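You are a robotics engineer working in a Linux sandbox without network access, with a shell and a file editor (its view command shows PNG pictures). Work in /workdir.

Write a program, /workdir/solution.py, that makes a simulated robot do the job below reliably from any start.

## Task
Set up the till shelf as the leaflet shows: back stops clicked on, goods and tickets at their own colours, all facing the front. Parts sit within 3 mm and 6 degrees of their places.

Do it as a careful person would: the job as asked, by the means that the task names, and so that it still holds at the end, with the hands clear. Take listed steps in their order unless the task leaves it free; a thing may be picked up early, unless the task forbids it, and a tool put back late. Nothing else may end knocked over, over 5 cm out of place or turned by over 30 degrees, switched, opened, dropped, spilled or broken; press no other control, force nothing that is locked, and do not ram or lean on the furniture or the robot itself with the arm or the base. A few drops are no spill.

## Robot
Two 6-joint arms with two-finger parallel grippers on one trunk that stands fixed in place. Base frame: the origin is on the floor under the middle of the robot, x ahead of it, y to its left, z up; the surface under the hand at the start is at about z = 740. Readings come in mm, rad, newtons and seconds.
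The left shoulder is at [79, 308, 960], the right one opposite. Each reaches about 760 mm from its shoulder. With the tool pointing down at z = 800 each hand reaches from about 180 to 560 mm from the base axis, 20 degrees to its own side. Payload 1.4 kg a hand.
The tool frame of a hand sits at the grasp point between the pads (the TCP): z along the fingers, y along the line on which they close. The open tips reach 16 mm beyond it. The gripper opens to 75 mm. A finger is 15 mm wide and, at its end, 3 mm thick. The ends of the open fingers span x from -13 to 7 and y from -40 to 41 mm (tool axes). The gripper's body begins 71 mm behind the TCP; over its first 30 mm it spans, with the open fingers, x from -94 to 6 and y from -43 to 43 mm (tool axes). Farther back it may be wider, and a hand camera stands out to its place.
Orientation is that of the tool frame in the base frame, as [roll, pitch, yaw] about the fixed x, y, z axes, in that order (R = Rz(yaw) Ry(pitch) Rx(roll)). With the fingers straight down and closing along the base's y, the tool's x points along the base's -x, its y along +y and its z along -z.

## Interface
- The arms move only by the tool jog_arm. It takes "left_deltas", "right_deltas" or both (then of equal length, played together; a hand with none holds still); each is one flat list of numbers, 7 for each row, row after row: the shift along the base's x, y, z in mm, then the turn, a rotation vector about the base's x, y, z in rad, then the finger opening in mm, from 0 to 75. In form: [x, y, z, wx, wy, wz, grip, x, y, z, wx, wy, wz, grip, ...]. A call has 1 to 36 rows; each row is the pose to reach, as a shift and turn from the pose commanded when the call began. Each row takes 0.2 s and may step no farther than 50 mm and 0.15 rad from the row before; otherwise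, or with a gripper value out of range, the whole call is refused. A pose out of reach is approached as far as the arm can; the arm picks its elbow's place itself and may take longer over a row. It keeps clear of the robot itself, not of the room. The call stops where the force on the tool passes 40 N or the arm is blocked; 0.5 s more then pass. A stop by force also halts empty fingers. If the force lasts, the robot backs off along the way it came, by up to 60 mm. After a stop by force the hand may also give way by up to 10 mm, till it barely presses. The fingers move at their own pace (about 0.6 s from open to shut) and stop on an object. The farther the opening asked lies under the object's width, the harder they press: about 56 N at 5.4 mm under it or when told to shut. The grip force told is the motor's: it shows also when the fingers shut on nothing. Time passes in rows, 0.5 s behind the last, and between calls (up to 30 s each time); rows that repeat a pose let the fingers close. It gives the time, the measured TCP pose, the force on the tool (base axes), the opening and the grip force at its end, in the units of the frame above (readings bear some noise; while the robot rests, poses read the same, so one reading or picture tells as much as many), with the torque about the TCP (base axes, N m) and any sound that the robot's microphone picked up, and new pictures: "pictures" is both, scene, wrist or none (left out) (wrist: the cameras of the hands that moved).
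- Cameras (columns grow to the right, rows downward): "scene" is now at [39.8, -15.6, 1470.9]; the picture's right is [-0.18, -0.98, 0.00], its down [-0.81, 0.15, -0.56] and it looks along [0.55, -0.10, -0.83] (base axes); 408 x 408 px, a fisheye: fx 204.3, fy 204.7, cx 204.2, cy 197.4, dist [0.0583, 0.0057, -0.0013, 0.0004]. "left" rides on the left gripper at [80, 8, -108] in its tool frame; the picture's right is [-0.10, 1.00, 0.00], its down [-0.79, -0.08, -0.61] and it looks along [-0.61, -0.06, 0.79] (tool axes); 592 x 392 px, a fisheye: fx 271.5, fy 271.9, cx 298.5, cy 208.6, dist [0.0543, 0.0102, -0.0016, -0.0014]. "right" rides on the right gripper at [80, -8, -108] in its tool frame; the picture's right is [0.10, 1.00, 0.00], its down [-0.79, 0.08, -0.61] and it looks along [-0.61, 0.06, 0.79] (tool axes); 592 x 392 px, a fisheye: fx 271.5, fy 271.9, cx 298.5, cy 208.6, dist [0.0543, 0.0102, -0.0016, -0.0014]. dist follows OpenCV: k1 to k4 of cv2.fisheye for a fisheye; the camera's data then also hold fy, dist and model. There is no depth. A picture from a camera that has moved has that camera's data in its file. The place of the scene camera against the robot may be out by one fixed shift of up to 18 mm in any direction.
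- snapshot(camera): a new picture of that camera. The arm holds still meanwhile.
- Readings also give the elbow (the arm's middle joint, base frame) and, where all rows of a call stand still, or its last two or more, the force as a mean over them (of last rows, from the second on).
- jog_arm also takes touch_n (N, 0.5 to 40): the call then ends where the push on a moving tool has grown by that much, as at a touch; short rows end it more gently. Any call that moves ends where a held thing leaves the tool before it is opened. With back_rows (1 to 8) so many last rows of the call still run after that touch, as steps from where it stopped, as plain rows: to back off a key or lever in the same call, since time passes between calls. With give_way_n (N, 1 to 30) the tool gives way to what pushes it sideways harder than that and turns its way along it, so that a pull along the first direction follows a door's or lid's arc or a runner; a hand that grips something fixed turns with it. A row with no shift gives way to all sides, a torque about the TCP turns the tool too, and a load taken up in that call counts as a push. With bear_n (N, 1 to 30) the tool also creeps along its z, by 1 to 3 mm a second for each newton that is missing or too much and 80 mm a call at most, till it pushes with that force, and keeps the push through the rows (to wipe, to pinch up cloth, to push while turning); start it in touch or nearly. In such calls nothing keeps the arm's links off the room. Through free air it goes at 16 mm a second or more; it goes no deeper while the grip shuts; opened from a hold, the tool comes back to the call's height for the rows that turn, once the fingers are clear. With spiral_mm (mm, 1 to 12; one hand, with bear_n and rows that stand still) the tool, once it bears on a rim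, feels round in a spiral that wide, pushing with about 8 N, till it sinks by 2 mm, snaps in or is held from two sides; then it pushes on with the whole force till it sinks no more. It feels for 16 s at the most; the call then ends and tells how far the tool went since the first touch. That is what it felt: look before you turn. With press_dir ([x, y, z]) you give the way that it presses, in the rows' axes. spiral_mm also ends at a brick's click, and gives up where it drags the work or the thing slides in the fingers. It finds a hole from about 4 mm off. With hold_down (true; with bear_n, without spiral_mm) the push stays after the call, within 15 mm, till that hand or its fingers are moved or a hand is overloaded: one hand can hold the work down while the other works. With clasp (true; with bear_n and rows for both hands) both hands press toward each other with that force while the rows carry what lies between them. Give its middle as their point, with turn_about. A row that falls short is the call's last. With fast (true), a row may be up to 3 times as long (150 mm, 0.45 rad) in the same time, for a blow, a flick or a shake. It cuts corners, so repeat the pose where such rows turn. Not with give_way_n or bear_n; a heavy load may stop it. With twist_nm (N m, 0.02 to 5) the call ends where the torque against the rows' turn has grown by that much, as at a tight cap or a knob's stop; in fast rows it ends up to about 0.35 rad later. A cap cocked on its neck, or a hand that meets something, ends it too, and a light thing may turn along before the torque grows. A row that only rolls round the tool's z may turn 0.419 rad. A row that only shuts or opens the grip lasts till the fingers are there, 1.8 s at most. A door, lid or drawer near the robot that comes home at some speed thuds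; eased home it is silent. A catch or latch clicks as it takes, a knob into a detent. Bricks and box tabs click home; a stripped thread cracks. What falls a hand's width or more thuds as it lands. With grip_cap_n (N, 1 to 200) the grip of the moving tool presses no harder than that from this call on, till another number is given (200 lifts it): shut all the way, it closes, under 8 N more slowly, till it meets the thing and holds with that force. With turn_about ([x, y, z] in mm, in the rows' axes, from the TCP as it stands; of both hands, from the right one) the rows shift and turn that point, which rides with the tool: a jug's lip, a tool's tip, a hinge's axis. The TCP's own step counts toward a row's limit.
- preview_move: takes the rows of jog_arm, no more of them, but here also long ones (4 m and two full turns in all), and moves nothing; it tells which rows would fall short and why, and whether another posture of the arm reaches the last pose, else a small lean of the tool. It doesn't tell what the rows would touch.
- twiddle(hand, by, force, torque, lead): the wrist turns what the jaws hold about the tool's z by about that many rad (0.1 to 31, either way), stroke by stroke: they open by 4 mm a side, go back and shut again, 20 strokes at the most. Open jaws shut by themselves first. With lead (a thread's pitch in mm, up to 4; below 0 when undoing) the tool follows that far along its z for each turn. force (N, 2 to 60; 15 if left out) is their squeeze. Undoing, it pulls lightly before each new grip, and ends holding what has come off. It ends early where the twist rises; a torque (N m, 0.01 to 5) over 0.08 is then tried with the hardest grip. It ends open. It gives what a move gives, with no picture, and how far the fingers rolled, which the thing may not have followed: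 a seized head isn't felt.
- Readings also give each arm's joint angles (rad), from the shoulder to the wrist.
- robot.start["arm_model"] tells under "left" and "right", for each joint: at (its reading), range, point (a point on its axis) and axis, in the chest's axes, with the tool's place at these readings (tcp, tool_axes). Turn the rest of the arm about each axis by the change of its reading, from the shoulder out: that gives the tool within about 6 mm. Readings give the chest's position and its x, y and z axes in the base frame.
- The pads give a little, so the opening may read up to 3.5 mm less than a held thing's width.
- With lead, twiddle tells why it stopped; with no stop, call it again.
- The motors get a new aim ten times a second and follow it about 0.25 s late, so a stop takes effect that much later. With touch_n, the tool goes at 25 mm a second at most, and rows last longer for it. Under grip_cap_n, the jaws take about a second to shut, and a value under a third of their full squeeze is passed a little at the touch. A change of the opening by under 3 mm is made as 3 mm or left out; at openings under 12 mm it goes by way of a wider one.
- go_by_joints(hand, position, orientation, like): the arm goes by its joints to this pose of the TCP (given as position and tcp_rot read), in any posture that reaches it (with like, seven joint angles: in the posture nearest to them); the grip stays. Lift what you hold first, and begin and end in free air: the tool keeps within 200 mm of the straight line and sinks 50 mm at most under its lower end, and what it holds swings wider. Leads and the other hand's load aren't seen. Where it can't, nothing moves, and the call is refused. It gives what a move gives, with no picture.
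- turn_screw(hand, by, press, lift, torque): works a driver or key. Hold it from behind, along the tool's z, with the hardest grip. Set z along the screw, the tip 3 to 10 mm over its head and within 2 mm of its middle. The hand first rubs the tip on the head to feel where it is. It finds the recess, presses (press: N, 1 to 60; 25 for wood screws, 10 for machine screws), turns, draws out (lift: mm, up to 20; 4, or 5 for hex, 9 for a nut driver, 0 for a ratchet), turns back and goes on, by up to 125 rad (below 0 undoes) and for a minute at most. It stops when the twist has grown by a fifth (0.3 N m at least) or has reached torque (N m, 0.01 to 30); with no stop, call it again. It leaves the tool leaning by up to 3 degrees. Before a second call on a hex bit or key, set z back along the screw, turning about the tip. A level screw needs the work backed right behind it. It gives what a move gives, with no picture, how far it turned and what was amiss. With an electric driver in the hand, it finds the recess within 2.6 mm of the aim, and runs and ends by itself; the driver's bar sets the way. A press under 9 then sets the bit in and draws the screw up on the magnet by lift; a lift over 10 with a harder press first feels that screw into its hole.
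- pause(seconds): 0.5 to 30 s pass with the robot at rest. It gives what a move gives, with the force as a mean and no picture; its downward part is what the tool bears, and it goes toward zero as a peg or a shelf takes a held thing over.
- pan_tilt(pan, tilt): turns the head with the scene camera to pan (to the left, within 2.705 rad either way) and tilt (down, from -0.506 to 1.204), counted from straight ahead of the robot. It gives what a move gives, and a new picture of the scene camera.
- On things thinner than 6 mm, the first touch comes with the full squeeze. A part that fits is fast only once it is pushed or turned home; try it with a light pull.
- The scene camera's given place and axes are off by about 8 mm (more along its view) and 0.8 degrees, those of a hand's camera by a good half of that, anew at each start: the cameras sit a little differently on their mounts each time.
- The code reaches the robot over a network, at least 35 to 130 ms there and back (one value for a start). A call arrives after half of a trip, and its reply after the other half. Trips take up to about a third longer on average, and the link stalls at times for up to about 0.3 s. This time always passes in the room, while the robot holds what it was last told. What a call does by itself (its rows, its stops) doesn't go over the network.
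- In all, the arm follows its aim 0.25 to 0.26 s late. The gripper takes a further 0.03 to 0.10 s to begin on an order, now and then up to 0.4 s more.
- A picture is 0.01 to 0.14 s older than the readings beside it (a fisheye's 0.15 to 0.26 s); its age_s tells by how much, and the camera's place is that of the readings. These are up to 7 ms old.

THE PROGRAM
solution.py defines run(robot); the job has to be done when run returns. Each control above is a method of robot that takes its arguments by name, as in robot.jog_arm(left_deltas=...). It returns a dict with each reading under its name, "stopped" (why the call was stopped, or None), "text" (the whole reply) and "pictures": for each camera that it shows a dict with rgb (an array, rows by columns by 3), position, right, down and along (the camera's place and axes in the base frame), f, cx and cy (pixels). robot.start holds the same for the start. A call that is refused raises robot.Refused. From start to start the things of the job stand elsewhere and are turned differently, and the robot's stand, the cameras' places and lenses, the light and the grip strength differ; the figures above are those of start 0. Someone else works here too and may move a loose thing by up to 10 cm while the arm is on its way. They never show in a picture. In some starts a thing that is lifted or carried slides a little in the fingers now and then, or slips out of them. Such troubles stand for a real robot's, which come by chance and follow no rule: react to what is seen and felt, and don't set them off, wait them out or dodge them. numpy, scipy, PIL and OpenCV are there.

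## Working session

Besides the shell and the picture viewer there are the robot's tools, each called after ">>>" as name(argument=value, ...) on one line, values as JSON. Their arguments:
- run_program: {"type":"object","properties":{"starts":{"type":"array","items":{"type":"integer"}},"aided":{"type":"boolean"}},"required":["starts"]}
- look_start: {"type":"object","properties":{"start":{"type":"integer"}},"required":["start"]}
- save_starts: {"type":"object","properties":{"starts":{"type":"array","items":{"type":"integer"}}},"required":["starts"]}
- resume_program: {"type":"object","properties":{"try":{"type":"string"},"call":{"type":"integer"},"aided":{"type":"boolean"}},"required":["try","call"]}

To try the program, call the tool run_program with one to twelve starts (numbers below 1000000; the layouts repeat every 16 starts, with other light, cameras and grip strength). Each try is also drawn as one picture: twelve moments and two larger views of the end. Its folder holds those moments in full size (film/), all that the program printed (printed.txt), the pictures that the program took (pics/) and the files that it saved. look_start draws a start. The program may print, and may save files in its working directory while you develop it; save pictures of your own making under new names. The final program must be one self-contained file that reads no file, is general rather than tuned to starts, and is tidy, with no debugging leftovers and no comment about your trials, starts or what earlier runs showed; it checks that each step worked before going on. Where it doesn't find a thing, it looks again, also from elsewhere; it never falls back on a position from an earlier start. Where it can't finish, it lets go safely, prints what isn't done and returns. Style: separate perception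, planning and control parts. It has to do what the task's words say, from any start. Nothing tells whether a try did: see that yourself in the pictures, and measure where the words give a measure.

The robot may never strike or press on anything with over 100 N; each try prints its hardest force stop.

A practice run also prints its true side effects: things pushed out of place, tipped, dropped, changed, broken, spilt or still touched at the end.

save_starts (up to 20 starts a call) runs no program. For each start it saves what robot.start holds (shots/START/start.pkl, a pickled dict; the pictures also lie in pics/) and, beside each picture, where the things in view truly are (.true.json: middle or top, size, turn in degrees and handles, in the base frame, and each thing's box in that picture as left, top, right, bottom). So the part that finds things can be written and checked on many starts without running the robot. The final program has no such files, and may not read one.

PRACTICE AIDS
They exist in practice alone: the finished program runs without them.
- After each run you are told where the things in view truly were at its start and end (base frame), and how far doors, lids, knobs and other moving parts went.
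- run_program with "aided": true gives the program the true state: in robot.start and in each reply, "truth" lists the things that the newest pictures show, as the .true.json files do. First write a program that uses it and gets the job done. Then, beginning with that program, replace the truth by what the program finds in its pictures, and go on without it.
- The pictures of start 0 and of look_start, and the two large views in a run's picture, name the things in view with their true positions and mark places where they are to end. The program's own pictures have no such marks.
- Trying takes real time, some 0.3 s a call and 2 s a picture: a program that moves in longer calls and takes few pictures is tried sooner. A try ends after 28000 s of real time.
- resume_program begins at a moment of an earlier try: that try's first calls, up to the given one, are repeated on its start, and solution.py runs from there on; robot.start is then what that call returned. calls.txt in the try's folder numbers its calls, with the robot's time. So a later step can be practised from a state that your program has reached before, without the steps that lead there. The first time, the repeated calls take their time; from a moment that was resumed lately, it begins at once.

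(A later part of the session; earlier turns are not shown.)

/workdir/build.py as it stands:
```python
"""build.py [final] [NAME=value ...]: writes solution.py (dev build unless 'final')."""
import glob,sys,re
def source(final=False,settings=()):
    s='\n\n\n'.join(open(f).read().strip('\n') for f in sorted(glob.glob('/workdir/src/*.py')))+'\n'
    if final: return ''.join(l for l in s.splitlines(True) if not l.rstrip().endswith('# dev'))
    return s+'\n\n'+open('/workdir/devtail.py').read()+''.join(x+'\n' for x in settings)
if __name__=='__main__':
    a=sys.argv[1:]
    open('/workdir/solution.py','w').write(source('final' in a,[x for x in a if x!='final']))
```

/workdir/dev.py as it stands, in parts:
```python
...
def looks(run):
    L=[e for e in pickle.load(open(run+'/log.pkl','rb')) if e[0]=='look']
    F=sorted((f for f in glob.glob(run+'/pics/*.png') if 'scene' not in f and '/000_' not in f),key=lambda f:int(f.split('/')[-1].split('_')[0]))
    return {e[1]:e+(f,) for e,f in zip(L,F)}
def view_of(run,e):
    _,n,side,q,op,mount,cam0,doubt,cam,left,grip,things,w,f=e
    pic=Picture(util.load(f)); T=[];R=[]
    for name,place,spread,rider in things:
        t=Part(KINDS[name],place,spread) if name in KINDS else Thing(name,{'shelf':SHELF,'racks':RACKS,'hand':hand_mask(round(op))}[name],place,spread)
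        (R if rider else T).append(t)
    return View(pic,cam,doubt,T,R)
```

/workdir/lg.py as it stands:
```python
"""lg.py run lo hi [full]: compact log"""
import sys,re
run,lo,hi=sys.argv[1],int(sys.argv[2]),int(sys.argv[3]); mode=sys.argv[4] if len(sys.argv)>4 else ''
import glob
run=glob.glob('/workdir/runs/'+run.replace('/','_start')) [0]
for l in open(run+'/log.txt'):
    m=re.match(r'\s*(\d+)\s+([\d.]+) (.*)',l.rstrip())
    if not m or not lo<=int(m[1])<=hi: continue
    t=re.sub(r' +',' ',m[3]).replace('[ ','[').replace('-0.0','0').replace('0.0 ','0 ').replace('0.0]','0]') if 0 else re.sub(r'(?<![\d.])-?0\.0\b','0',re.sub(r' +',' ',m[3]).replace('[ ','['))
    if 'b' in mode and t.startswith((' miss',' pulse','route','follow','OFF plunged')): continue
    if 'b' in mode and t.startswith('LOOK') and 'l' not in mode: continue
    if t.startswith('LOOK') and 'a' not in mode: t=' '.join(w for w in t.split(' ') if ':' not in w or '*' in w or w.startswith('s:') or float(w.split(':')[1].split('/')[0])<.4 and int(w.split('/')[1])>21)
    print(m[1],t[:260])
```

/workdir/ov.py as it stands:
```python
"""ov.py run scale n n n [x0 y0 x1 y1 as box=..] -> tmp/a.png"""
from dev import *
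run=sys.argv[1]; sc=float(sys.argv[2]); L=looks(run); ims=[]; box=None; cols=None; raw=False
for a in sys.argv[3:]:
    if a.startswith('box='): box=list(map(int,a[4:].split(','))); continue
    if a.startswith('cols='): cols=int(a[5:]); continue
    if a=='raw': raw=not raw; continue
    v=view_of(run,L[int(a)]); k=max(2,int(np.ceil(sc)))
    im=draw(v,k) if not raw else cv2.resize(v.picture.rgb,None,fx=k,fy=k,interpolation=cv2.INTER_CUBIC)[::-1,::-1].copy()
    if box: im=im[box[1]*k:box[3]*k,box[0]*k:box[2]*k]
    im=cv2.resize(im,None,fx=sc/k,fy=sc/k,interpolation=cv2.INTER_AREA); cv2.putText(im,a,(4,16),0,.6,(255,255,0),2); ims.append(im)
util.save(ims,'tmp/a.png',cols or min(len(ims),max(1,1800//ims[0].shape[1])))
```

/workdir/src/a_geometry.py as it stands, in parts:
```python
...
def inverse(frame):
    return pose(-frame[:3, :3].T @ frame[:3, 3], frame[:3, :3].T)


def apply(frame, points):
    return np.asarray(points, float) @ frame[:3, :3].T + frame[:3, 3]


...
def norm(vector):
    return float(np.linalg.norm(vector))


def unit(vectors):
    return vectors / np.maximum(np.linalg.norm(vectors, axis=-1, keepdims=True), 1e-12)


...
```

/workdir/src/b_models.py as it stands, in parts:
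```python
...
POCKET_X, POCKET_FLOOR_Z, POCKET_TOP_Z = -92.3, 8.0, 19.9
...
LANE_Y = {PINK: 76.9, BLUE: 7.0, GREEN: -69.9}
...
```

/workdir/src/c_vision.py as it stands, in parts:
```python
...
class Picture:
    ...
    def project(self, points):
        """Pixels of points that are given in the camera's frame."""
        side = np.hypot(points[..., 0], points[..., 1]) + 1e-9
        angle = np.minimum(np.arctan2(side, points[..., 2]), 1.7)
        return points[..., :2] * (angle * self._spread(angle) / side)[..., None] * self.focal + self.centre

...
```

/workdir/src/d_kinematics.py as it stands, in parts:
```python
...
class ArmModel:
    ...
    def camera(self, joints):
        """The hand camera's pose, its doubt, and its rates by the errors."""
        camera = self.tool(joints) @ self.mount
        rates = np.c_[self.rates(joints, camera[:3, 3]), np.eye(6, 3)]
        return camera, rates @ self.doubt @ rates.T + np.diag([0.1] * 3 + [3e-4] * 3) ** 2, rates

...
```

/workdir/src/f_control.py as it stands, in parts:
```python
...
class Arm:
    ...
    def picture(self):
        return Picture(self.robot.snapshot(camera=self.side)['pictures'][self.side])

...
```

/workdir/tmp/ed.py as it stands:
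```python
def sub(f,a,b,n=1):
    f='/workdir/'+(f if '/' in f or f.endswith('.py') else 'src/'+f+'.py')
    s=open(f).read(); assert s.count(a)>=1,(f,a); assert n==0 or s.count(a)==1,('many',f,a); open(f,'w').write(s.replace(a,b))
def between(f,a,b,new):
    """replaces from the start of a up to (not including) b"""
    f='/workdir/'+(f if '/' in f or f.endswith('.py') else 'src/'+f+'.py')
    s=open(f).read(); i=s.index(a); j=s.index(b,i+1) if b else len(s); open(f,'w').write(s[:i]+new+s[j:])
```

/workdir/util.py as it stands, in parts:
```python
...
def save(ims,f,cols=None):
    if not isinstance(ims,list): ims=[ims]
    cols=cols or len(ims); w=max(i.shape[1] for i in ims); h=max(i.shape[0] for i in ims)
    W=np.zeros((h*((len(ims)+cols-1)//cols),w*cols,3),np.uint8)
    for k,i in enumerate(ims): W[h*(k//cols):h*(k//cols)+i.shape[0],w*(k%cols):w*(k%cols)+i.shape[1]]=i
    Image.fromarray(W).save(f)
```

```bash
cd /workdir
python lg.py 018/0 328 700 b | cut -c1-130 | awk '!/PLAN/ || $0!=last {print} {last=$0}' | grep -v survey| head -70
```

```text
328 grip 0 -> 22.8 N 55.6 None
335 OFF seen front green bottle [-9.6 -3.8 45.1] [-0.6 1.9 -0.2]
339 OFF seen front green bottle [-6.3 -0.9 36.0] [-0.8 2.5 -0.1]
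345 OFF seen front green bottle [-1.8 -1.5 5.4] [-1.0 1.3 -1.5]
349 OFF seen front green bottle [-0.6 -1.0 0.7] [-1.2 1.5 -1.3]
351 OFF seated front green bottle [-0.6 -0.9 0.9] [-1.2 1.4 -1.3]
352 grip 40.0 -> 39.8 N 0.1 None
354 OFF left front green bottle [0.4 -0.6 0.3] [-0.3 -0.6 -2.7]
354 PLAN pink bottle [629.0 -365.0 740.0] yaw 45 -> front pink bottle [483.0 34.0] right tilt 45 yaw -12 cost 9.2
356 PLAN pink bottle [628.0 -364.0 740.0] yaw 43 -> front pink bottle [483.0 34.0] right tilt 40 yaw -12 cost 8.8
359 grip 0 -> 26.8 N 56.4 None
362 SOUGHT pink bottle [-0.2 0.1 0.5] [0 -0.4 0.1] support 0.47
368 SOUGHT pink bottle [-8.3 1.0 -1.3] [0.8 5.8 -0.4] support 0.48
375 SOUGHT pink bottle [4.0 -0.4 1.2] [-0.5 -3.1 0.4] support 0.50
377 SOUGHT pink bottle [-0.1 0 -0.1] [0 0.1 -0.1] support 0.49
379 SOUGHT pink bottle [0.1 0 0] [0 0 0.1] support 0.49
379 OFF seen front pink bottle [-11.1 -1.2 36.3] [-3.0 1.4 -1.2]
382 SOUGHT pink bottle [0.1 0.1 0.1] [0.1 -0.1 0.3] support 0.52
384 SOUGHT pink bottle [-9.3 1.8 -1.0] [1.3 5.8 0.6] support 0.45
391 SOUGHT pink bottle [-11.1 2.9 1.3] [1.5 5.8 -0.1] support 0.39
398 SOUGHT pink bottle [-1.6 0.3 0.1] [0.1 0.7 0.3] support 0.47
400 SOUGHT pink bottle [7.0 -1.6 1.9] [-1.4 -5.5 -0.2] support 0.45
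400 OFF seen front pink bottle [-1.4 -5.1 33.1] [-2.1 -0.7 -0.9]
405 SOUGHT pink bottle [0.1 0 0] [0 0 0.2] support 0.47
407 SOUGHT pink bottle [-6.7 1.1 -1.6] [1.0 5.1 -0.1] support 0.47
407 OFF seen front pink bottle [-8.1 -0.9 5.8] [0.1 5.6 -0.4]
415 SOUGHT pink bottle [39.6 -10.2 22.7] [-7.7 -29.0 0.3] support 0.32
420 SOUGHT pink bottle [0.9 0.6 0.3] [0.2 -0.7 0] support 0.55
427 SOUGHT pink bottle [-2.0 0.4 7.5] [-1.3 -5.9 -0.1] support 0.39
432 SOUGHT pink bottle [0 -0.1 -0.2] [0 0.1 0] support 0.49
434 SOUGHT pink bottle [0 0.1 0] [0.1 0 0.1] support 0.52
434 OFF seen front pink bottle [0.5 -0.4 -0.1] [0.1 -0.7 2.2]
436 SOUGHT pink bottle [-0.1 0.1 0.1] [0 -0.1 0.1] support 0.51
436 OFF seated front pink bottle [0.2 -0.4 0.2] [0.1 -0.7 2.5]
437 grip 44.0 -> 43.7 N 0.1 None
439 OFF left front pink bottle [-0.3 -0.1 0.6] [0.2 -0.7 2.7]
439 PLAN blue ticket [458.0 232.0 748.0] yaw -1 -> blue ticket [438.0 -35.0] left tilt 38 yaw 0 cost 26.8
442 PLAN blue ticket [458.0 233.0 748.0] yaw -1 -> blue ticket [438.0 -35.0] left tilt 38 yaw 0 cost 20.7
445 grip 0 -> 46.9 N 55.8 None
478 OFF seen blue ticket [2.5 0.5 9.6] [0.9 -7.2 1.0]
479 OFF lowered blue ticket [2.8 -0.9 9.7] [-0.2 -1.3 0.4]
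481 OFF seated blue ticket [1.8 -0.5 9.5] [0.2 -1.5 0.4]
482 grip 54.0 -> 53.9 N 0.1 None
484 SOUGHT blue ticket [0.1 0 -0.1] [-0.1 0.6 -0.2] support 0.51
484 OFF left blue ticket [1.8 -0.3 8.8] [-0.3 -0.2 -0.1]
484 PLAN green ticket [519.0 232.0 747.0] yaw -1 -> green ticket [438.0 -112.0] left tilt 38 yaw 0 cost 21.6
486 PLAN green ticket [519.0 232.0 747.0] yaw -1 -> green ticket [438.0 -112.0] left tilt 38 yaw 0 cost 21.6
491 grip 0 -> 47.0 N 56.4 None
502 OFF seen green ticket [1.1 0.5 8.0] [1.1 -0.5 0.8]
503 OFF lowered green ticket [1.4 0.3 0.6] [0.2 -0.7 0.5]
505 SOUGHT green ticket [1.4 0 1.6] [-0.1 -8.4 1.4] support 0.82
505 OFF seated green ticket [3.6 0.6 1.5] [1.0 -9.7 0.9]
506 grip 54.0 -> 54.0 N 0.1 None
508 OFF left green ticket [3.2 0.3 0] [-0.1 -10.9 0.3]
508 PLAN pink ticket [580.0 232.0 748.0] yaw -1 -> pink ticket [439.0 35.0] left tilt 38 yaw 0 cost 20.5
510 PLAN pink ticket [580.0 232.0 748.0] yaw -1 -> pink ticket [439.0 35.0] left tilt 38 yaw 0 cost 20.4
513 grip 0 -> 46.9 N 55.8 None
520 SOUGHT pink ticket [3.7 0.3 1.7] [0.7 -11.0 1.7] support 0.60
543 OFF seen pink ticket [-2.3 -0.5 14.1] [-0.6 -10.2 -0.2]
574 OFF seen pink ticket [0.5 -3.7 25.7] [2.4 4.8 -0.2]
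605 OFF seen pink ticket [-3.2 -3.9 31.4] [2.5 8.5 -0.1]
627 SOUGHT pink ticket [-1.9 0.4 -2.1] [0.2 10.4 0.4] support 0.54
636 OFF seen pink ticket [-2.3 2.3 40.2] [10.9 27.1 2.3]
638 !! ['stopped in row 3 (left hand): the force on the tool passed its limit at 44 N (the readings are from after the stop); the 
638 SETBACK the left arm was stopped: stopped in row 3 (left hand): the force on the tool passed its limit at 44 N (the readings a
638 Traceback (most recent call last):
```

```bash
cd /workdir; python lg.py 018/0 439 506 l | cut -c1-150 | grep -v 'miss\|pulse'; python ov.py runs/018_start0 2 box=170,130,420,392 cols=4 442 444 448 478 raw 442 444 448 478 2>&1 | tail -3
```

```text
439 LOOK r tool [-0.9 0.4 -1.1] [-0.1 0.1 0] s:0.75/207 pb*:0.56/99 bb:0.00/35 bb:0.11/75
439 OFF left front pink bottle [-0.3 -0.1 0.6] [0.2 -0.7 2.7]
439 PLAN blue ticket [458.0 232.0 748.0] yaw -1 -> blue ticket [438.0 -35.0] left tilt 38 yaw 0 cost 26.8
439 route right [[92, -508, 1029]]
440 follow r 20 rows, short [-5 3 3 -4 3 -6] [-1 -1 1 1 1 -1] mm [-0.7 -0.7 -1.4] open 43.7
440 route left [[422, 233, 842]]
441 follow l 15 rows, short [-2 -4 4 -2 0 2] [-1 1 1 -1 1 -1] mm [-0.8 -0.6 0.3] open 63.8
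442 LOOK l tool [-1.7 -2.0 2.3] [-0.2 -0.2 0] s:0.70/156 bt*:0.99/69 pb:0.38/74
442 PLAN blue ticket [458.0 233.0 748.0] yaw -1 -> blue ticket [438.0 -35.0] left tilt 38 yaw 0 cost 20.7
443 follow l 5 rows, short [1 3 -5 3 -1 -1] [1 1 -1 -1 -1 1] mm [0.7 0.1 -0.3] open 63.8
444 LOOK l tool [-0.2 -0.3 -0.3] [0 0.1 0] s:0.79/67 bt*:0.95/97
445 grip 0 -> 46.9 N 55.8 None
446 follow l 3 rows, short [0 0 2 8 -1 0] [0 -1 -1 1 0 0] mm [-2.3 0.4 -1.4] open 46.9
446 route left [[368, 13, 928], [419, -35, 814]]
447 follow l 15 rows, short [-2 -1 -1 1 13 -1] [1 1 -1 -1 -1 1] mm [0.8 0.7 1.2] open 46.9
448 LOOK l tool [3.9 1.2 -4.6] [0.5 -0.3 -0.1] grip [1.1 0 0.3] [0.3 -2.7 0.4] s:0.93/333 bb:0.00/30 bt*:0.75/126
455 LOOK l tool [0 -0.2 0.2] [0 0 0] grip [0.5 0 0.3] [0.4 -1.9 0.5] s:0.93/318 pb:0.25/30 bb:0.00/25 bt*:0.77/119
462 LOOK l tool [-0.5 0.1 -0.2] [0.1 0 0] grip [-0.3 0.1 0.2] [0.3 -0.7 0.7] s:0.93/319 pb:0.23/29 bb:0.00/24 bt*:0.76/106
469 LOOK l tool [0.3 0.2 0.1] [0 0 0.1] grip [-0.4 0.1 0.1] [0.1 -0.2 0.5] s:0.93/319 pb:0.28/29 bb:0.00/25 bt*:0.74/102
476 LOOK l tool [0.3 0.2 -0.1] [0 0 0] grip [0 0 0] [0.2 -0.1 -0.6] s:0.93/323 pb:0.27/28 bb:0.00/24 bt*:0.78/126
477 OFF plunged blue ticket [0.9 0.8 7.9] [1.2 -4.9 0.2]
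478 LOOK l tool [0.6 -0.2 1.3] [-0.1 -0.1 0] grip [1.0 0 0.4] [-0.2 -2.2 0.8] s:0.89/340 pb:0.21/28 bt*:0.71/120
478 OFF seen blue ticket [2.5 0.5 9.6] [0.9 -7.2 1.0]
479 follow l 7 rows, short [4 22 -3 -3 -17 4] [1 1 -1 1 -1 1] mm [-1.9 0.8 -10.0] open 46.9
479 OFF lowered blue ticket [2.8 -0.9 9.7] [-0.2 -1.3 0.4]
481 LOOK l tool [-0.4 0.1 -0.4] [0.1 0 0] grip [-0.3 0.1 0.1] [0.3 -0.4 -0.1] s:0.91/331 pb:0.38/27 bt*:0.72/118
481 OFF seated blue ticket [1.8 -0.5 9.5] [0.2 -1.5 0.4]
482 grip 54.0 -> 53.9 N 0.1 None
483 follow l 5 rows, short [-1 -3 -8 4 0 -3] [-1 -1 1 1 1 -1] mm [0.7 -1.9 3.4] open 53.9
484 SOUGHT blue ticket [0.1 0 -0.1] [-0.1 0.6 -0.2] support 0.51
484 LOOK l tool [-0.4 0.5 -1.0] [0.1 0.1 0.1] s:0.86/296 bt*:0.51/86 pb:0.36/49 bb:0.00/53
484 OFF left blue ticket [1.8 -0.3 8.8] [-0.3 -0.2 -0.1]
484 PLAN green ticket [519.0 232.0 747.0] yaw -1 -> green ticket [438.0 -112.0] left tilt 38 yaw 0 cost 21.6
484 route left [[358, 16, 907], [481, 233, 840]]
485 follow l 14 rows, short [0 6 3 -1 -3 4] [1 -1 1 -1 -1 1] mm [-1.6 -0.1 -3.4] open 63.8
486 LOOK l tool [-2.5 -2.4 3.0] [-0.5 0 -0.1] s:0.60/112 gt*:0.74/67
486 PLAN green ticket [519.0 232.0 747.0] yaw -1 -> green ticket [438.0 -112.0] left tilt 38 yaw 0 cost 21.6
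487 follow l 6 rows, short [-3 2 12 -10 7 -5] [1 1 -1 -1 -1 1] mm [-3.2 0 -3.3] open 63.8
488 LOOK l tool [0.3 0.3 -0.5] [0 0.1 0.1] s:0.44/56 gt*:0.96/95
491 grip 0 -> 47.0 N 56.4 None
492 follow l 3 rows, short [-2 0 2 8 1 -1] [0 -1 -1 1 0 0] mm [-2.5 -0.2 -1.4] open 47.0
492 route left [[441, 243, 929], [373, -59, 929], [419, -112, 815]]
493 follow l 20 rows, short [2 10 -10 -3 12 2] [1 1 -1 -1 -1 1] mm [3.4 0.2 -1.4] open 47.0
494 LOOK l tool [2.6 0.8 -4.8] [0.4 -0.3 -0.2] grip [0.4 0.2 1.0] [0.4 -1.1 0.8] s:0.94/270 bt:0.29/100 pb:0.36/50 bb:0.00/42 gt*:0.78/125
498 LOOK l tool [0.6 0.7 -0.1] [0 0 0.1] grip [0 0.1 -0.1] [0.3 -0.2 0] s:0.95/279 d:0.38/36 bt:0.24/114 pb:0.22/39 bb:0.00/41 gt*:0.64/115
500 LOOK l tool [0 -0.1 0] [0 0 0] grip [0.1 0 0.1] [0.3 -0.7 0.4] s:0.96/266 d:0.37/38 bt:0.23/112 pb:0.23/38 bb:0.00/38 gt*:0.64/98
501 OFF plunged green ticket [0.7 0.8 7.2] [1.0 -1.0 0.1]
502 LOOK l tool [0.2 -0.2 1.0] [0 -0.1 0] grip [0.1 0 -0.2] [0.1 0.6 0.6] s:0.91/286 d:0.35/25 bt:0.20/117 pb:0.20/28 bb:0.00/32 gt*:0.63/101
502 OFF seen green ticket [1.1 0.5 8.0] [1.1 -0.5 0.8]
503 follow l 3 rows, short [3 0 2 0 -16 7] [1 -1 1 -1 -1 1] mm [-0.9 -0.1 -1.0] open 47.0
503 OFF lowered green ticket [1.4 0.3 0.6] [0.2 -0.7 0.5]
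505 SOUGHT green ticket [1.4 0 1.6] [-0.1 -8.4 1.4] support 0.82
505 LOOK l tool [0.6 0.4 -0.5] [0.1 -0.1 0] grip [2.4 0.2 1.7] [0.7 -9.0 0.4] s:0.90/284 bt:0.18/121 pb:0.24/25 bb:0.00/27 gt*:0.82/92
505 OFF seated green ticket [3.6 0.6 1.5] [1.0 -9.7 0.9]
506 grip 54.0 -> 54.0 N 0.1 None
```

View /workdir/tmp/a.png

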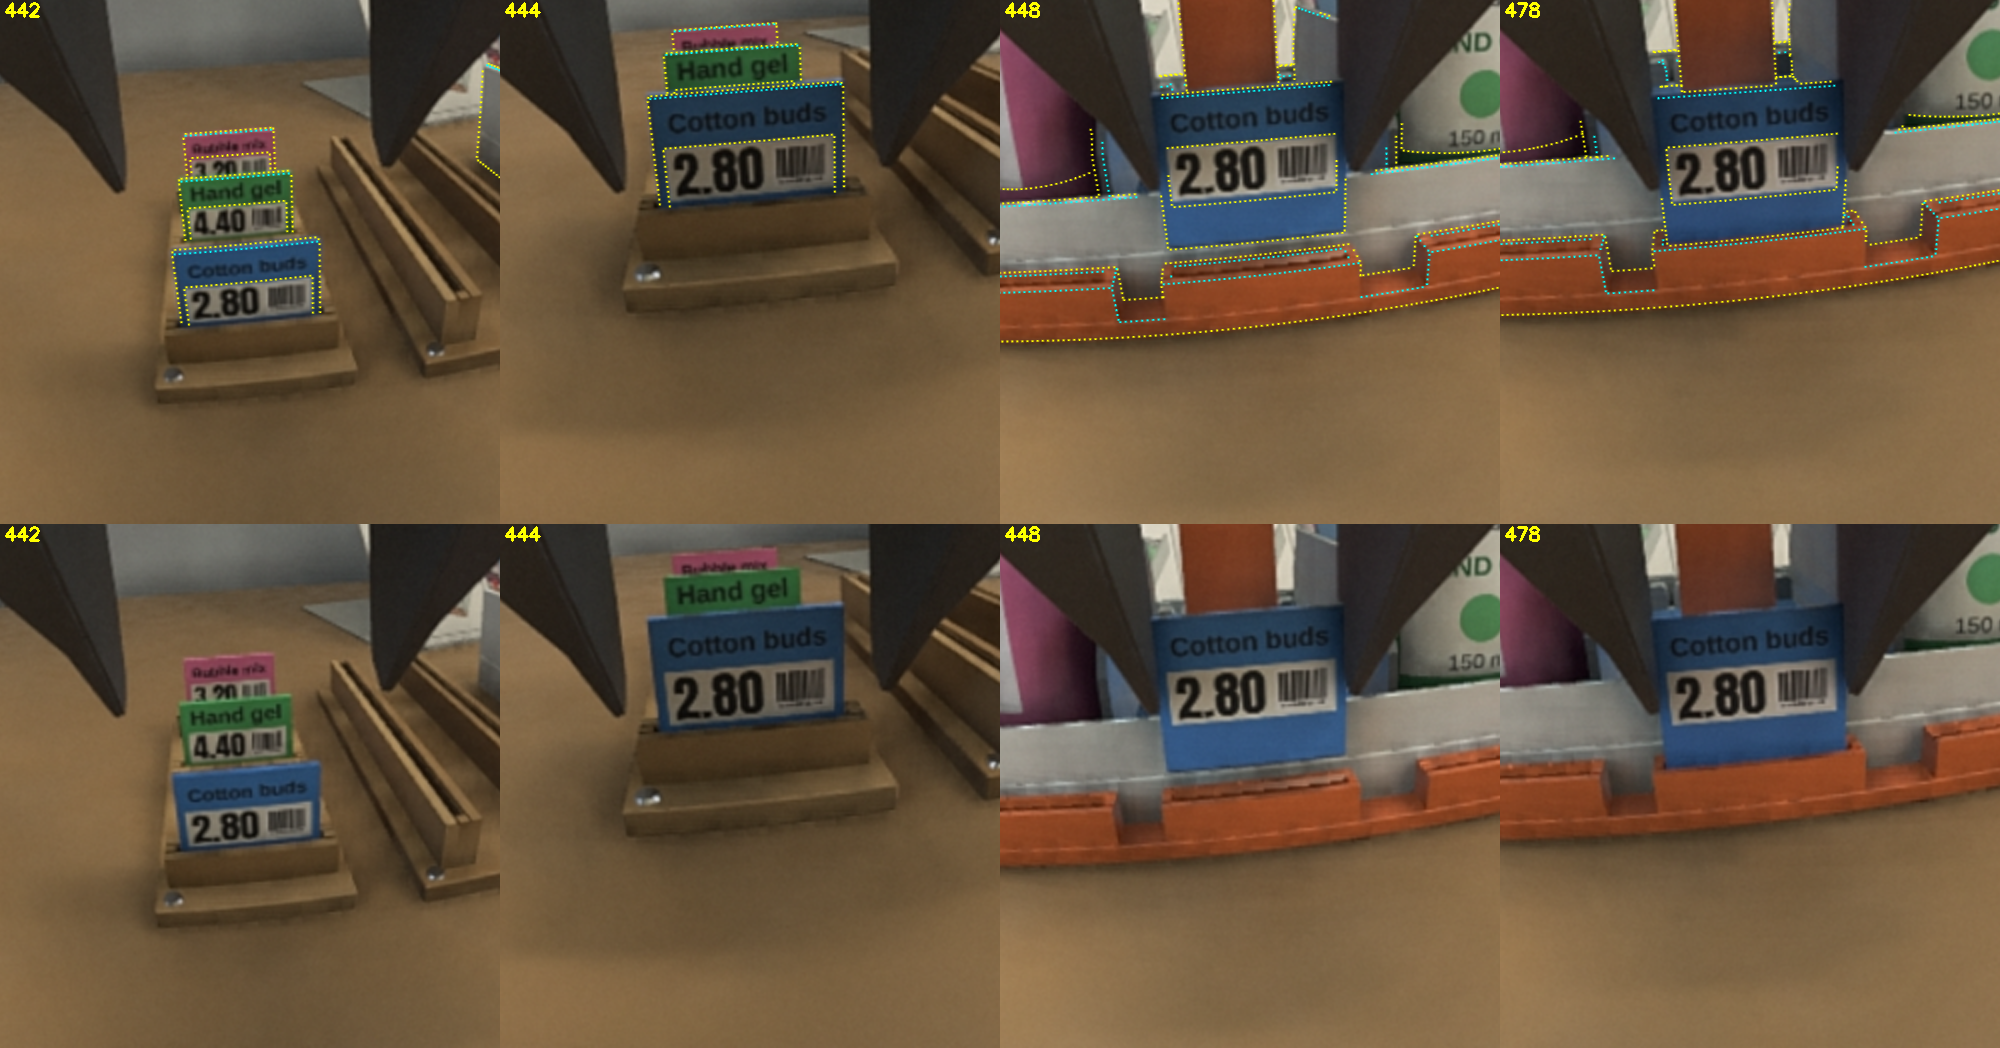

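```bash
cd /workdir; cat > tmp/t31.py <<'E'
import sys; sys.path.insert(0,'/workdir')
from dev import *
C=[]
for run in sorted(glob.glob('runs/018*')):
    for n,e in looks(run).items():
        sh=[t for t in e[11] if t[0]=='shelf']
        if not sh: continue
        for c in LANE_Y:
            p=apply(sh[0][1],(POCKET_X,LANE_Y[c],18)); v=apply(inverse(e[8]),p); d=p-e[8][:3,3]
            if v[2]>0.72*norm(v) and abs(v[1])<0.6*v[2]: C.append((norm(v),np.degrees(np.arctan2(-d[2],np.hypot(d[0],d[1]))),run,n,c,p,e))
ims=[]
for lo,hi in ((20,35),(35,45),(45,55),(55,65),(65,75),(75,91)):
    s=[c for c in C if lo<=c[1]<hi and c[3]<440]
    if not s: continue
    d,a,run,n,c,p,e=min(s,key=lambda c:c[0]); v=view_of(run,e); print(round(d),round(a),run,n,c)
    # rectified view about the pocket
    z=unit(p-v.camera[:3,3]); x=np.array([0,-1.,0]); x=unit(x-z*(x@z)); y=np.cross(z,x)
    U,V=np.meshgrid(np.arange(-36,36,.125),np.arange(-18,18,.125)); P=p+U[...,None]*x+V[...,None]*y
    px=v.picture.project(apply(inverse(v.camera),P)).astype(np.float32)
    ims.append(cv2.remap(v.picture.rgb,px,None,cv2.INTER_CUBIC))
util.save(ims,'tmp/a.png',3)
E
python tmp/t31.py
```

```text
157 33 runs/018_start1 424 3
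212 40 runs/018_start1 427 3
234 47 runs/018_start1 306 4
286 55 runs/018_start1 304 4
305 70 runs/018_start0 7 2
```

View /workdir/tmp/a.png

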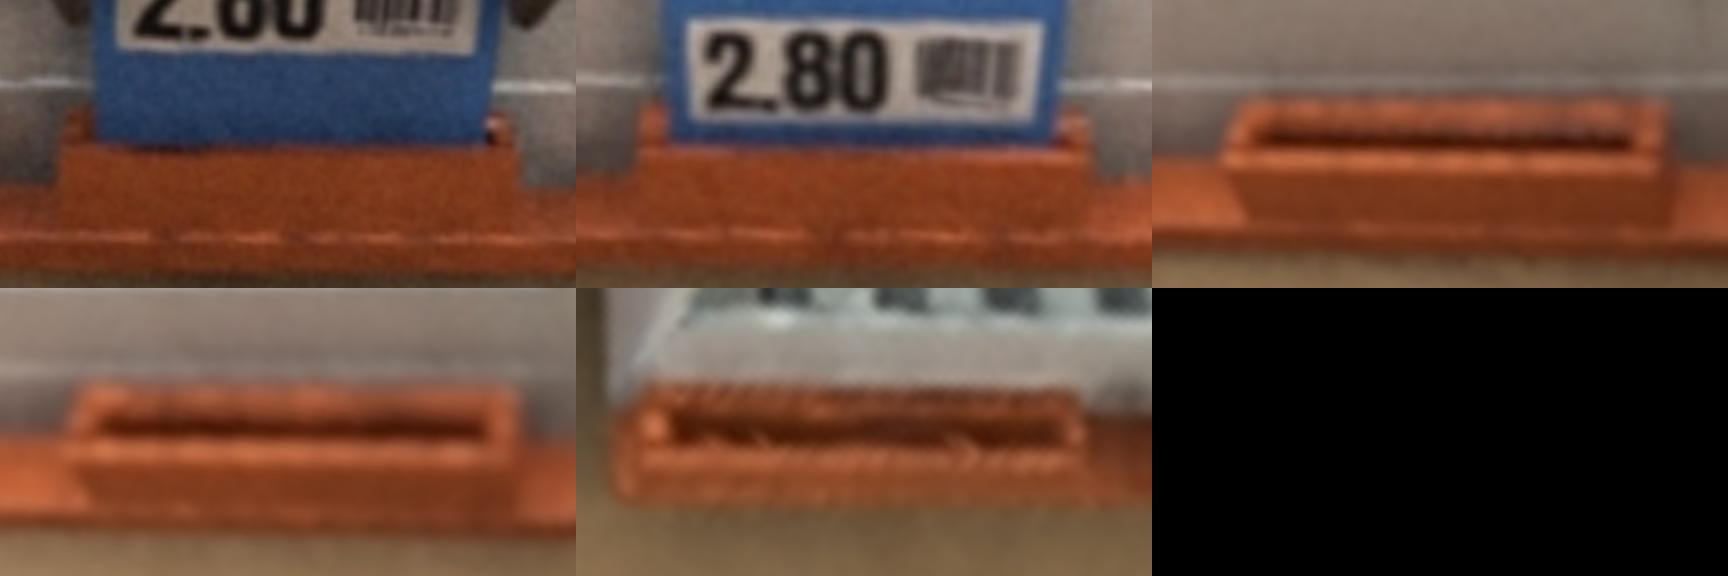

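```bash
cd /workdir; python lg.py 018/0 510 545 l | cut -c1-140 | head -48; python ov.py runs/018_start0 1.5 box=130,100,460,392 cols=4 512 516 520 543 2>&1 | tail -3
```

```text
510 LOOK l tool [-1.4 -3.3 4.3] [-0.7 -0.2 0] s:0.75/94 pt*:0.74/89 bb:0.04/23
510 PLAN pink ticket [580.0 232.0 748.0] yaw -1 -> pink ticket [439.0 35.0] left tilt 38 yaw 0 cost 20.4
511 follow l 6 rows, short [-1 1 -4 4 0 -4] [1 1 -1 -1 0 1] mm [0.3 -0.7 0.1] open 64.0
512 LOOK l tool [-0.3 0.6 -0.5] [-0.1 0.1 0] s:0.59/63 pt*:0.73/124 bb:0.05/26
512  miss [0.3 -0.5 0.3 -0.2 0 0.1]
513 grip 0 -> 46.9 N 55.8 None
514 follow l 3 rows, short [0 -3 10 6 0 -1] [0 -1 -1 1 0 0] mm [-4.3 0.8 -2.4] open 46.9
514 route left [[364, 77, 927], [420, 35, 813]]
515 follow l 16 rows, short [-4 4 1 -3 4 -4] [1 1 -1 -1 -1 1] mm [-1.0 -0.9 -1.6] open 46.9
516 LOOK l tool [1.9 -0.2 -1.4] [0.4 -0.2 0] grip [0.1 -0.3 -0.3] [0.1 -1.8 0.4] s:0.93/246 bt:0.24/99 pb:0.34/68 pt*:0.56/126
516  miss [12.8 -8.1 -3.7 -0.4 1.0 -0.3]
517  pulse [6 42 -19 -26 0 2] -> [9 31 -21 -18 1 3]
517  miss [0.7 -3.4 -1.8 -0.3 1.2 -0.6]
518  pulse [0 13 0 -7 -8 2] -> [1 13 -1 -2 -8 2]
518  miss [1.0 -1.2 0.1 -0.4 0.8 -0.4]
519  pulse [0 0 0 -5 0 0] -> [-1 0 0 -7 2 -1]
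519  miss [-0.4 0.3 0 -0.2 1.0 -0.4]
520 SOUGHT pink ticket [3.7 0.3 1.7] [0.7 -11.0 1.7] support 0.60
520 LOOK l tool [0 0.4 -0.5] [0 0 0] grip [3.6 0.2 1.7] [0.5 -12.0 2.4] s:0.85/250 bt:0.21/111 pb:0.14/43 pt*:0.60/121
520  miss [-4.5 -1.1 -0.4 -0.7 6.9 -2.4]
521  pulse [4 0 0 12 -31 27] -> [8 -1 2 17 -42 34]
521  miss [2.0 -1.3 0.8 -0.8 5.9 -0.5]
522  pulse [7 0 0 -5 -16 3] -> [7 0 0 -4 -17 1]
522  miss [1.0 -0.1 1.0 -0.2 5.7 -0.4]
523  pulse [6 0 0 0 -13 2] -> [7 0 0 0 -15 1]
523  miss [0.6 0 1.2 0.2 5.4 -0.4]
524  pulse [5 0 0 0 -11 6] -> [4 -1 1 -1 -12 5]
524  miss [0.6 0.3 1.3 0.5 5.3 -0.2]
525  pulse [0 0 0 0 0 5] -> [0 0 -1 1 0 3]
525  miss [0.5 0 1.2 0.4 5.3 0]
526  pulse [0 0 0 0 0 1] -> [0 0 0 0 0 0]
527 LOOK l tool [0.3 0 0.4] [0 -0.1 0] grip [-0.4 0.2 0.2] [0.4 0.1 0.8] s:0.93/204 bt:0.27/99 pt*:0.57/122
527  miss [0.9 -0.5 1.0 0 5.2 -0.7]
528  pulse [5 0 0 0 -13 4] -> [3 0 0 0 -8 6]
528  miss [0.7 -0.6 1.1 0.2 5.1 -0.5]
529  pulse [4 0 0 0 -11 2] -> [2 0 0 0 -7 2]
529  miss [0.8 -0.4 1.1 0.4 5.0 -0.3]
530  pulse [0 0 0 0 0 -2] -> [0 0 -1 1 1 -2]
530  miss [0.9 -0.4 1.1 0.4 5.0 -0.4]
531  pulse [0 0 0 -3 -2 9] -> [1 0 0 -1 -2 7]
531  miss [0.7 -1.1 1.1 0.3 5.0 -0.2]
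532  pulse [0 0 0 -3 -3 3] -> [-1 0 0 0 0 0]
532  miss [1.1 -0.5 1.1 0.3 5.0 -0.1]
533  pulse [0 0 0 -3 0 2] -> [0 0 0 0 0 0]
534 LOOK l tool [0.2 -0.1 0.1] [-0.1 -0.1 0] grip [-0.4 0.1 0.2] [0.2 -0.1 0.5] s:0.90/200 bt:0.22/96 pt*:0.56/124
534  miss [1.5 -0.5 1.0 0.1 5.1 -0.5]
535  pulse [5 0 0 -4 -11 8] -> [2 0 0 0 -4 9]
535  miss [1.5 -1.2 1.0 0 5.0 -0.2]
```

View /workdir/tmp/a.png

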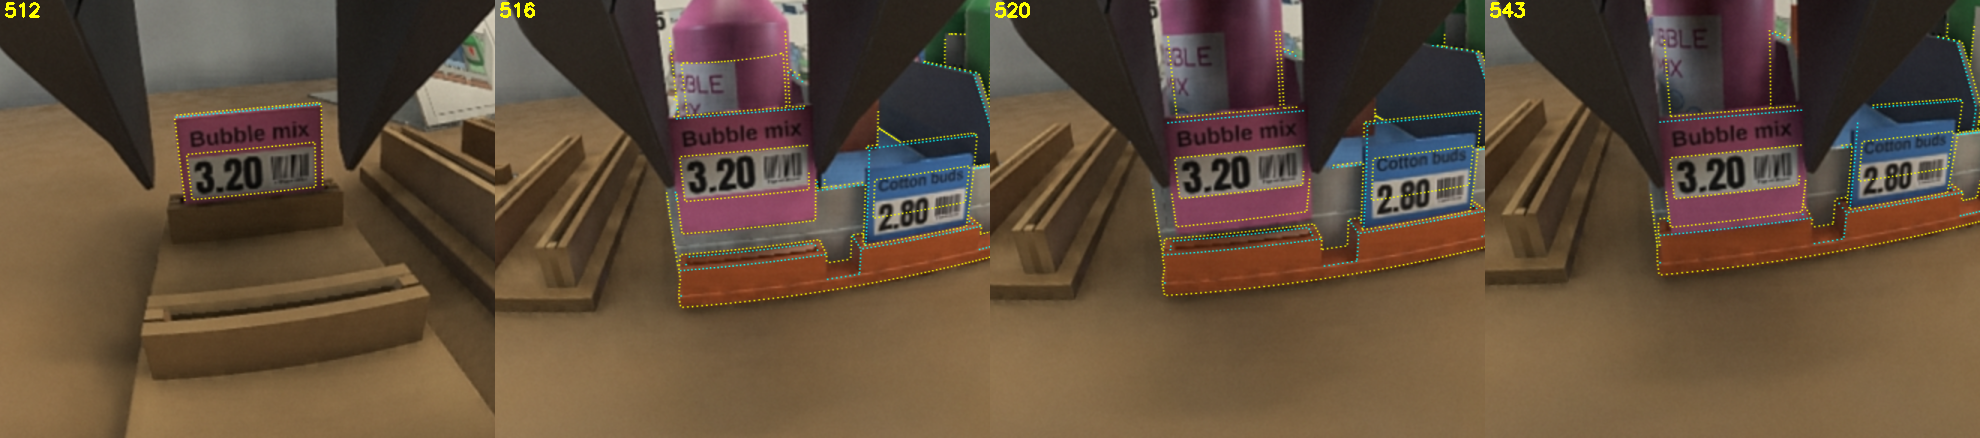

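```bash
cd /workdir; grep -n SETBACK runs/018_start5/log.txt | cut -c1-100; python lg.py 018/5 0 500 bl | grep -B3 -A3 'SETBACK the back stop\|SETBACK the pink bottle is not' | cut -c1-330;  python lg.py 018/5 215 500 b | grep -v 'survey\|PLAN blue\|box' | cut -c1-140 | tail -42
```

```text
231: 144  189.0 SETBACK the back stop is not where it was
297: 188  248.2 SETBACK the fingers missed the blue box
309: 195  261.8 SETBACK the blue box is not where it was
432: 271  353.7 SETBACK the fingers missed the blue box
442: 284  373.1 SETBACK the blue box is not where it was
560: 355  456.2 SETBACK the pink bottle is not where it was
707: 439  554.9 SETBACK the pink bottle does not go in
142 OFF left back stop of the blue lane [0 0 0.5] [-0.2 -0.7 0.1]
142 PLAN back stop [645.0 676.0 740.0] yaw 35 -> desk [370.0 720.0] left tilt 50 yaw 0 cost 113.8
144 LOOK l tool [0 0 0] [0 0 0] bs*:0.00/85
144 SETBACK the back stop is not where it was
149 survey [484.1 326.0] 0.2 [('divider', 484, 291), ('divider', 483, 374), ('blue ticket', 407, 601), ('green ticket', 468, 601), ('pink ticket', 528, 601), ('green bottle', 300, 220), ('green bottle', 396, 140), ('pink bottle', 485, 169), ('pink bottle', 663, 22
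149 PLAN back stop [324.0 718.0 740.0] yaw -30 -> back stop of the pink lane [524.0 403.0] left tilt 20 yaw 0 cost 16.0
151 LOOK l tool [0.6 -1.9 -4.7] [-1.0 0 0.5] s:0.76/71 bs*:1.00/68
--
353 PLAN pink bottle [658.0 15.0 740.0] yaw -4 -> front pink bottle [435.0 403.0] left tilt 55 yaw -12 cost 22.0
355 SOUGHT pink bottle [33.1 -0.3 0.2] [0 0 64.1] support 0.36
355 LOOK l tool [1.2 -1.7 1.6] [-0.5 -0.3 0] pb*:0.36/104
355 SETBACK the pink bottle is not where it was
366 survey [484.1 326.0] 0.2 [('divider', 484, 291), ('divider', 483, 374), ('blue ticket', 407, 601), ('green ticket', 469, 600), ('pink ticket', 528, 600), ('green bottle', 469, 256), ('green bottle', 429, 256), ('pink bottle', 487, 404), ('back stop', 497, 333)
366 PLAN pink bottle [668.0 20.0 740.0] yaw 15 -> front pink bottle [435.0 403.0] left tilt 55 yaw -36 cost 25.5
368 LOOK l tool [1.3 -0.7 -5.6] [-0.2 0.2 0] pb*:0.71/116
233 OFF left rear green bottle [-0.3 -0.7 0.3] [-0.4 -0.4 0.4]
233 PLAN pink bottle [504.0 191.0 740.0] yaw -27 -> rear pink bottle [486.0 403.0] left tilt 20 yaw 0 cost 1.5
235 PLAN pink bottle [504.0 191.0 740.0] yaw -27 -> rear pink bottle [486.0 403.0] left tilt 20 yaw 0 cost 1.5
238 grip 0 -> 26.7 N 59.8 None
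241 SOUGHT pink bottle [18.5 -1.5 -2.6] [-0.5 -7.6 1.4] support 0.52
250 OFF seen rear pink bottle [-9.7 1.5 44.7] [-0.5 0.4 -4.5]
255 OFF seen rear pink bottle [-8.3 -0.9 34.9] [-0.6 2.1 -2.2]
260 OFF seen rear pink bottle [-0.1 0.5 -0.6] [0.1 0.3 0.4]
262 OFF seated rear pink bottle [0.2 0.4 -0.7] [0.1 0.2 0.4]
263 grip 44.0 -> 43.7 N 0.1 None
265 OFF left rear pink bottle [0.5 0.8 -1.9] [0.1 -0.3 0.5]
271 !! ['heard: crack']
271 grip 0 -> 41.2 N 50.7 None
283 !! ['heard: thud, thud']
295 PLAN green bottle [396.0 140.0 740.0] yaw -14 -> front green bottle [430.0 256.0] left tilt 20 yaw 0 cost 5.2
297 PLAN green bottle [394.0 141.0 740.0] yaw -14 -> front green bottle [430.0 256.0] left tilt 20 yaw 0 cost 5.2
300 grip 0 -> 22.9 N 60.0 None
309 OFF seen front green bottle [-11.1 -0.6 46.2] [0.6 2.4 0.2]
313 OFF seen front green bottle [-9.8 1.4 37.1] [1.2 3.1 -0.3]
334 OFF seen front green bottle [-1.6 0.6 6.3] [0.6 1.5 -0.2]
348 OFF seen front green bottle [-0.7 0.2 0] [0.8 1.9 -0.4]
350 OFF seated front green bottle [-0.7 0.1 0.1] [0.7 1.9 -0.3]
351 grip 40.0 -> 39.7 N 0 None
353 OFF left front green bottle [-0.6 0.4 -0.6] [-0.1 -0.3 0]
353 PLAN pink bottle [658.0 15.0 740.0] yaw -4 -> front pink bottle [435.0 403.0] left tilt 55 yaw -12 cost 22.0
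355 SOUGHT pink bottle [33.1 -0.3 0.2] [0 0 64.1] support 0.36
355 SETBACK the pink bottle is not where it was
366 PLAN pink bottle [668.0 20.0 740.0] yaw 15 -> front pink bottle [435.0 403.0] left tilt 55 yaw -36 cost 25.5
368 PLAN pink bottle [667.0 23.0 740.0] yaw 43 -> front pink bottle [435.0 403.0] left tilt 65 yaw -36 cost 44.2
370 SOUGHT pink bottle [-0.8 0.1 0] [0 0 -102.5] support 0.63
370 PLAN pink bottle [666.0 23.0 740.0] yaw -59 -> front pink bottle [435.0 403.0] left tilt 55 yaw 24 cost 23.7
372 SOUGHT pink bottle [0.5 0.1 0] [0 0 54.5] support 0.82
372 PLAN pink bottle [667.0 23.0 740.0] yaw -3 -> front pink bottle [435.0 403.0] left tilt 55 yaw -12 cost 23.4
374 PLAN pink bottle [667.0 23.0 740.0] yaw -3 -> front pink bottle [435.0 403.0] left tilt 55 yaw -12 cost 23.3
377 grip 0 -> 26.7 N 59.7 None
384 OFF seen front pink bottle [7.3 6.4 61.5] [0.3 -1.6 0.5]
393 OFF seen front pink bottle [8.1 5.5 61.2] [0.3 -1.4 -0.5]
402 OFF seen front pink bottle [8.2 7.4 60.9] [0.6 -1.2 -0.3]
428 OFF seen front pink bottle [6.8 5.7 61.1] [0.2 -1.0 -0.2]
439 OFF seen front pink bottle [6.8 6.2 60.8] [0.5 -0.8 -0.7]
439 SETBACK the pink bottle does not go in
439 Traceback (most recent call last):
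```

```bash
cd /workdir; python lg.py 018/5 0 6 b | cut -c250-520 | head -1; grep survey runs/018_start5/log.txt | head -1 | cut -c230-600; python ov.py runs/018_start5 1 cols=3 144 235 237 241 355 380 2>&1 | tail -3
```

```text
tle', 662, 22
bottle', 483, 166), ('pink bottle', 662, 22), ('blue box', 473, 51), ('blue box', 648, 254), ('back stop', 640, 675), ('back stop', 600, 584), ('back stop', 636, 672)]
```

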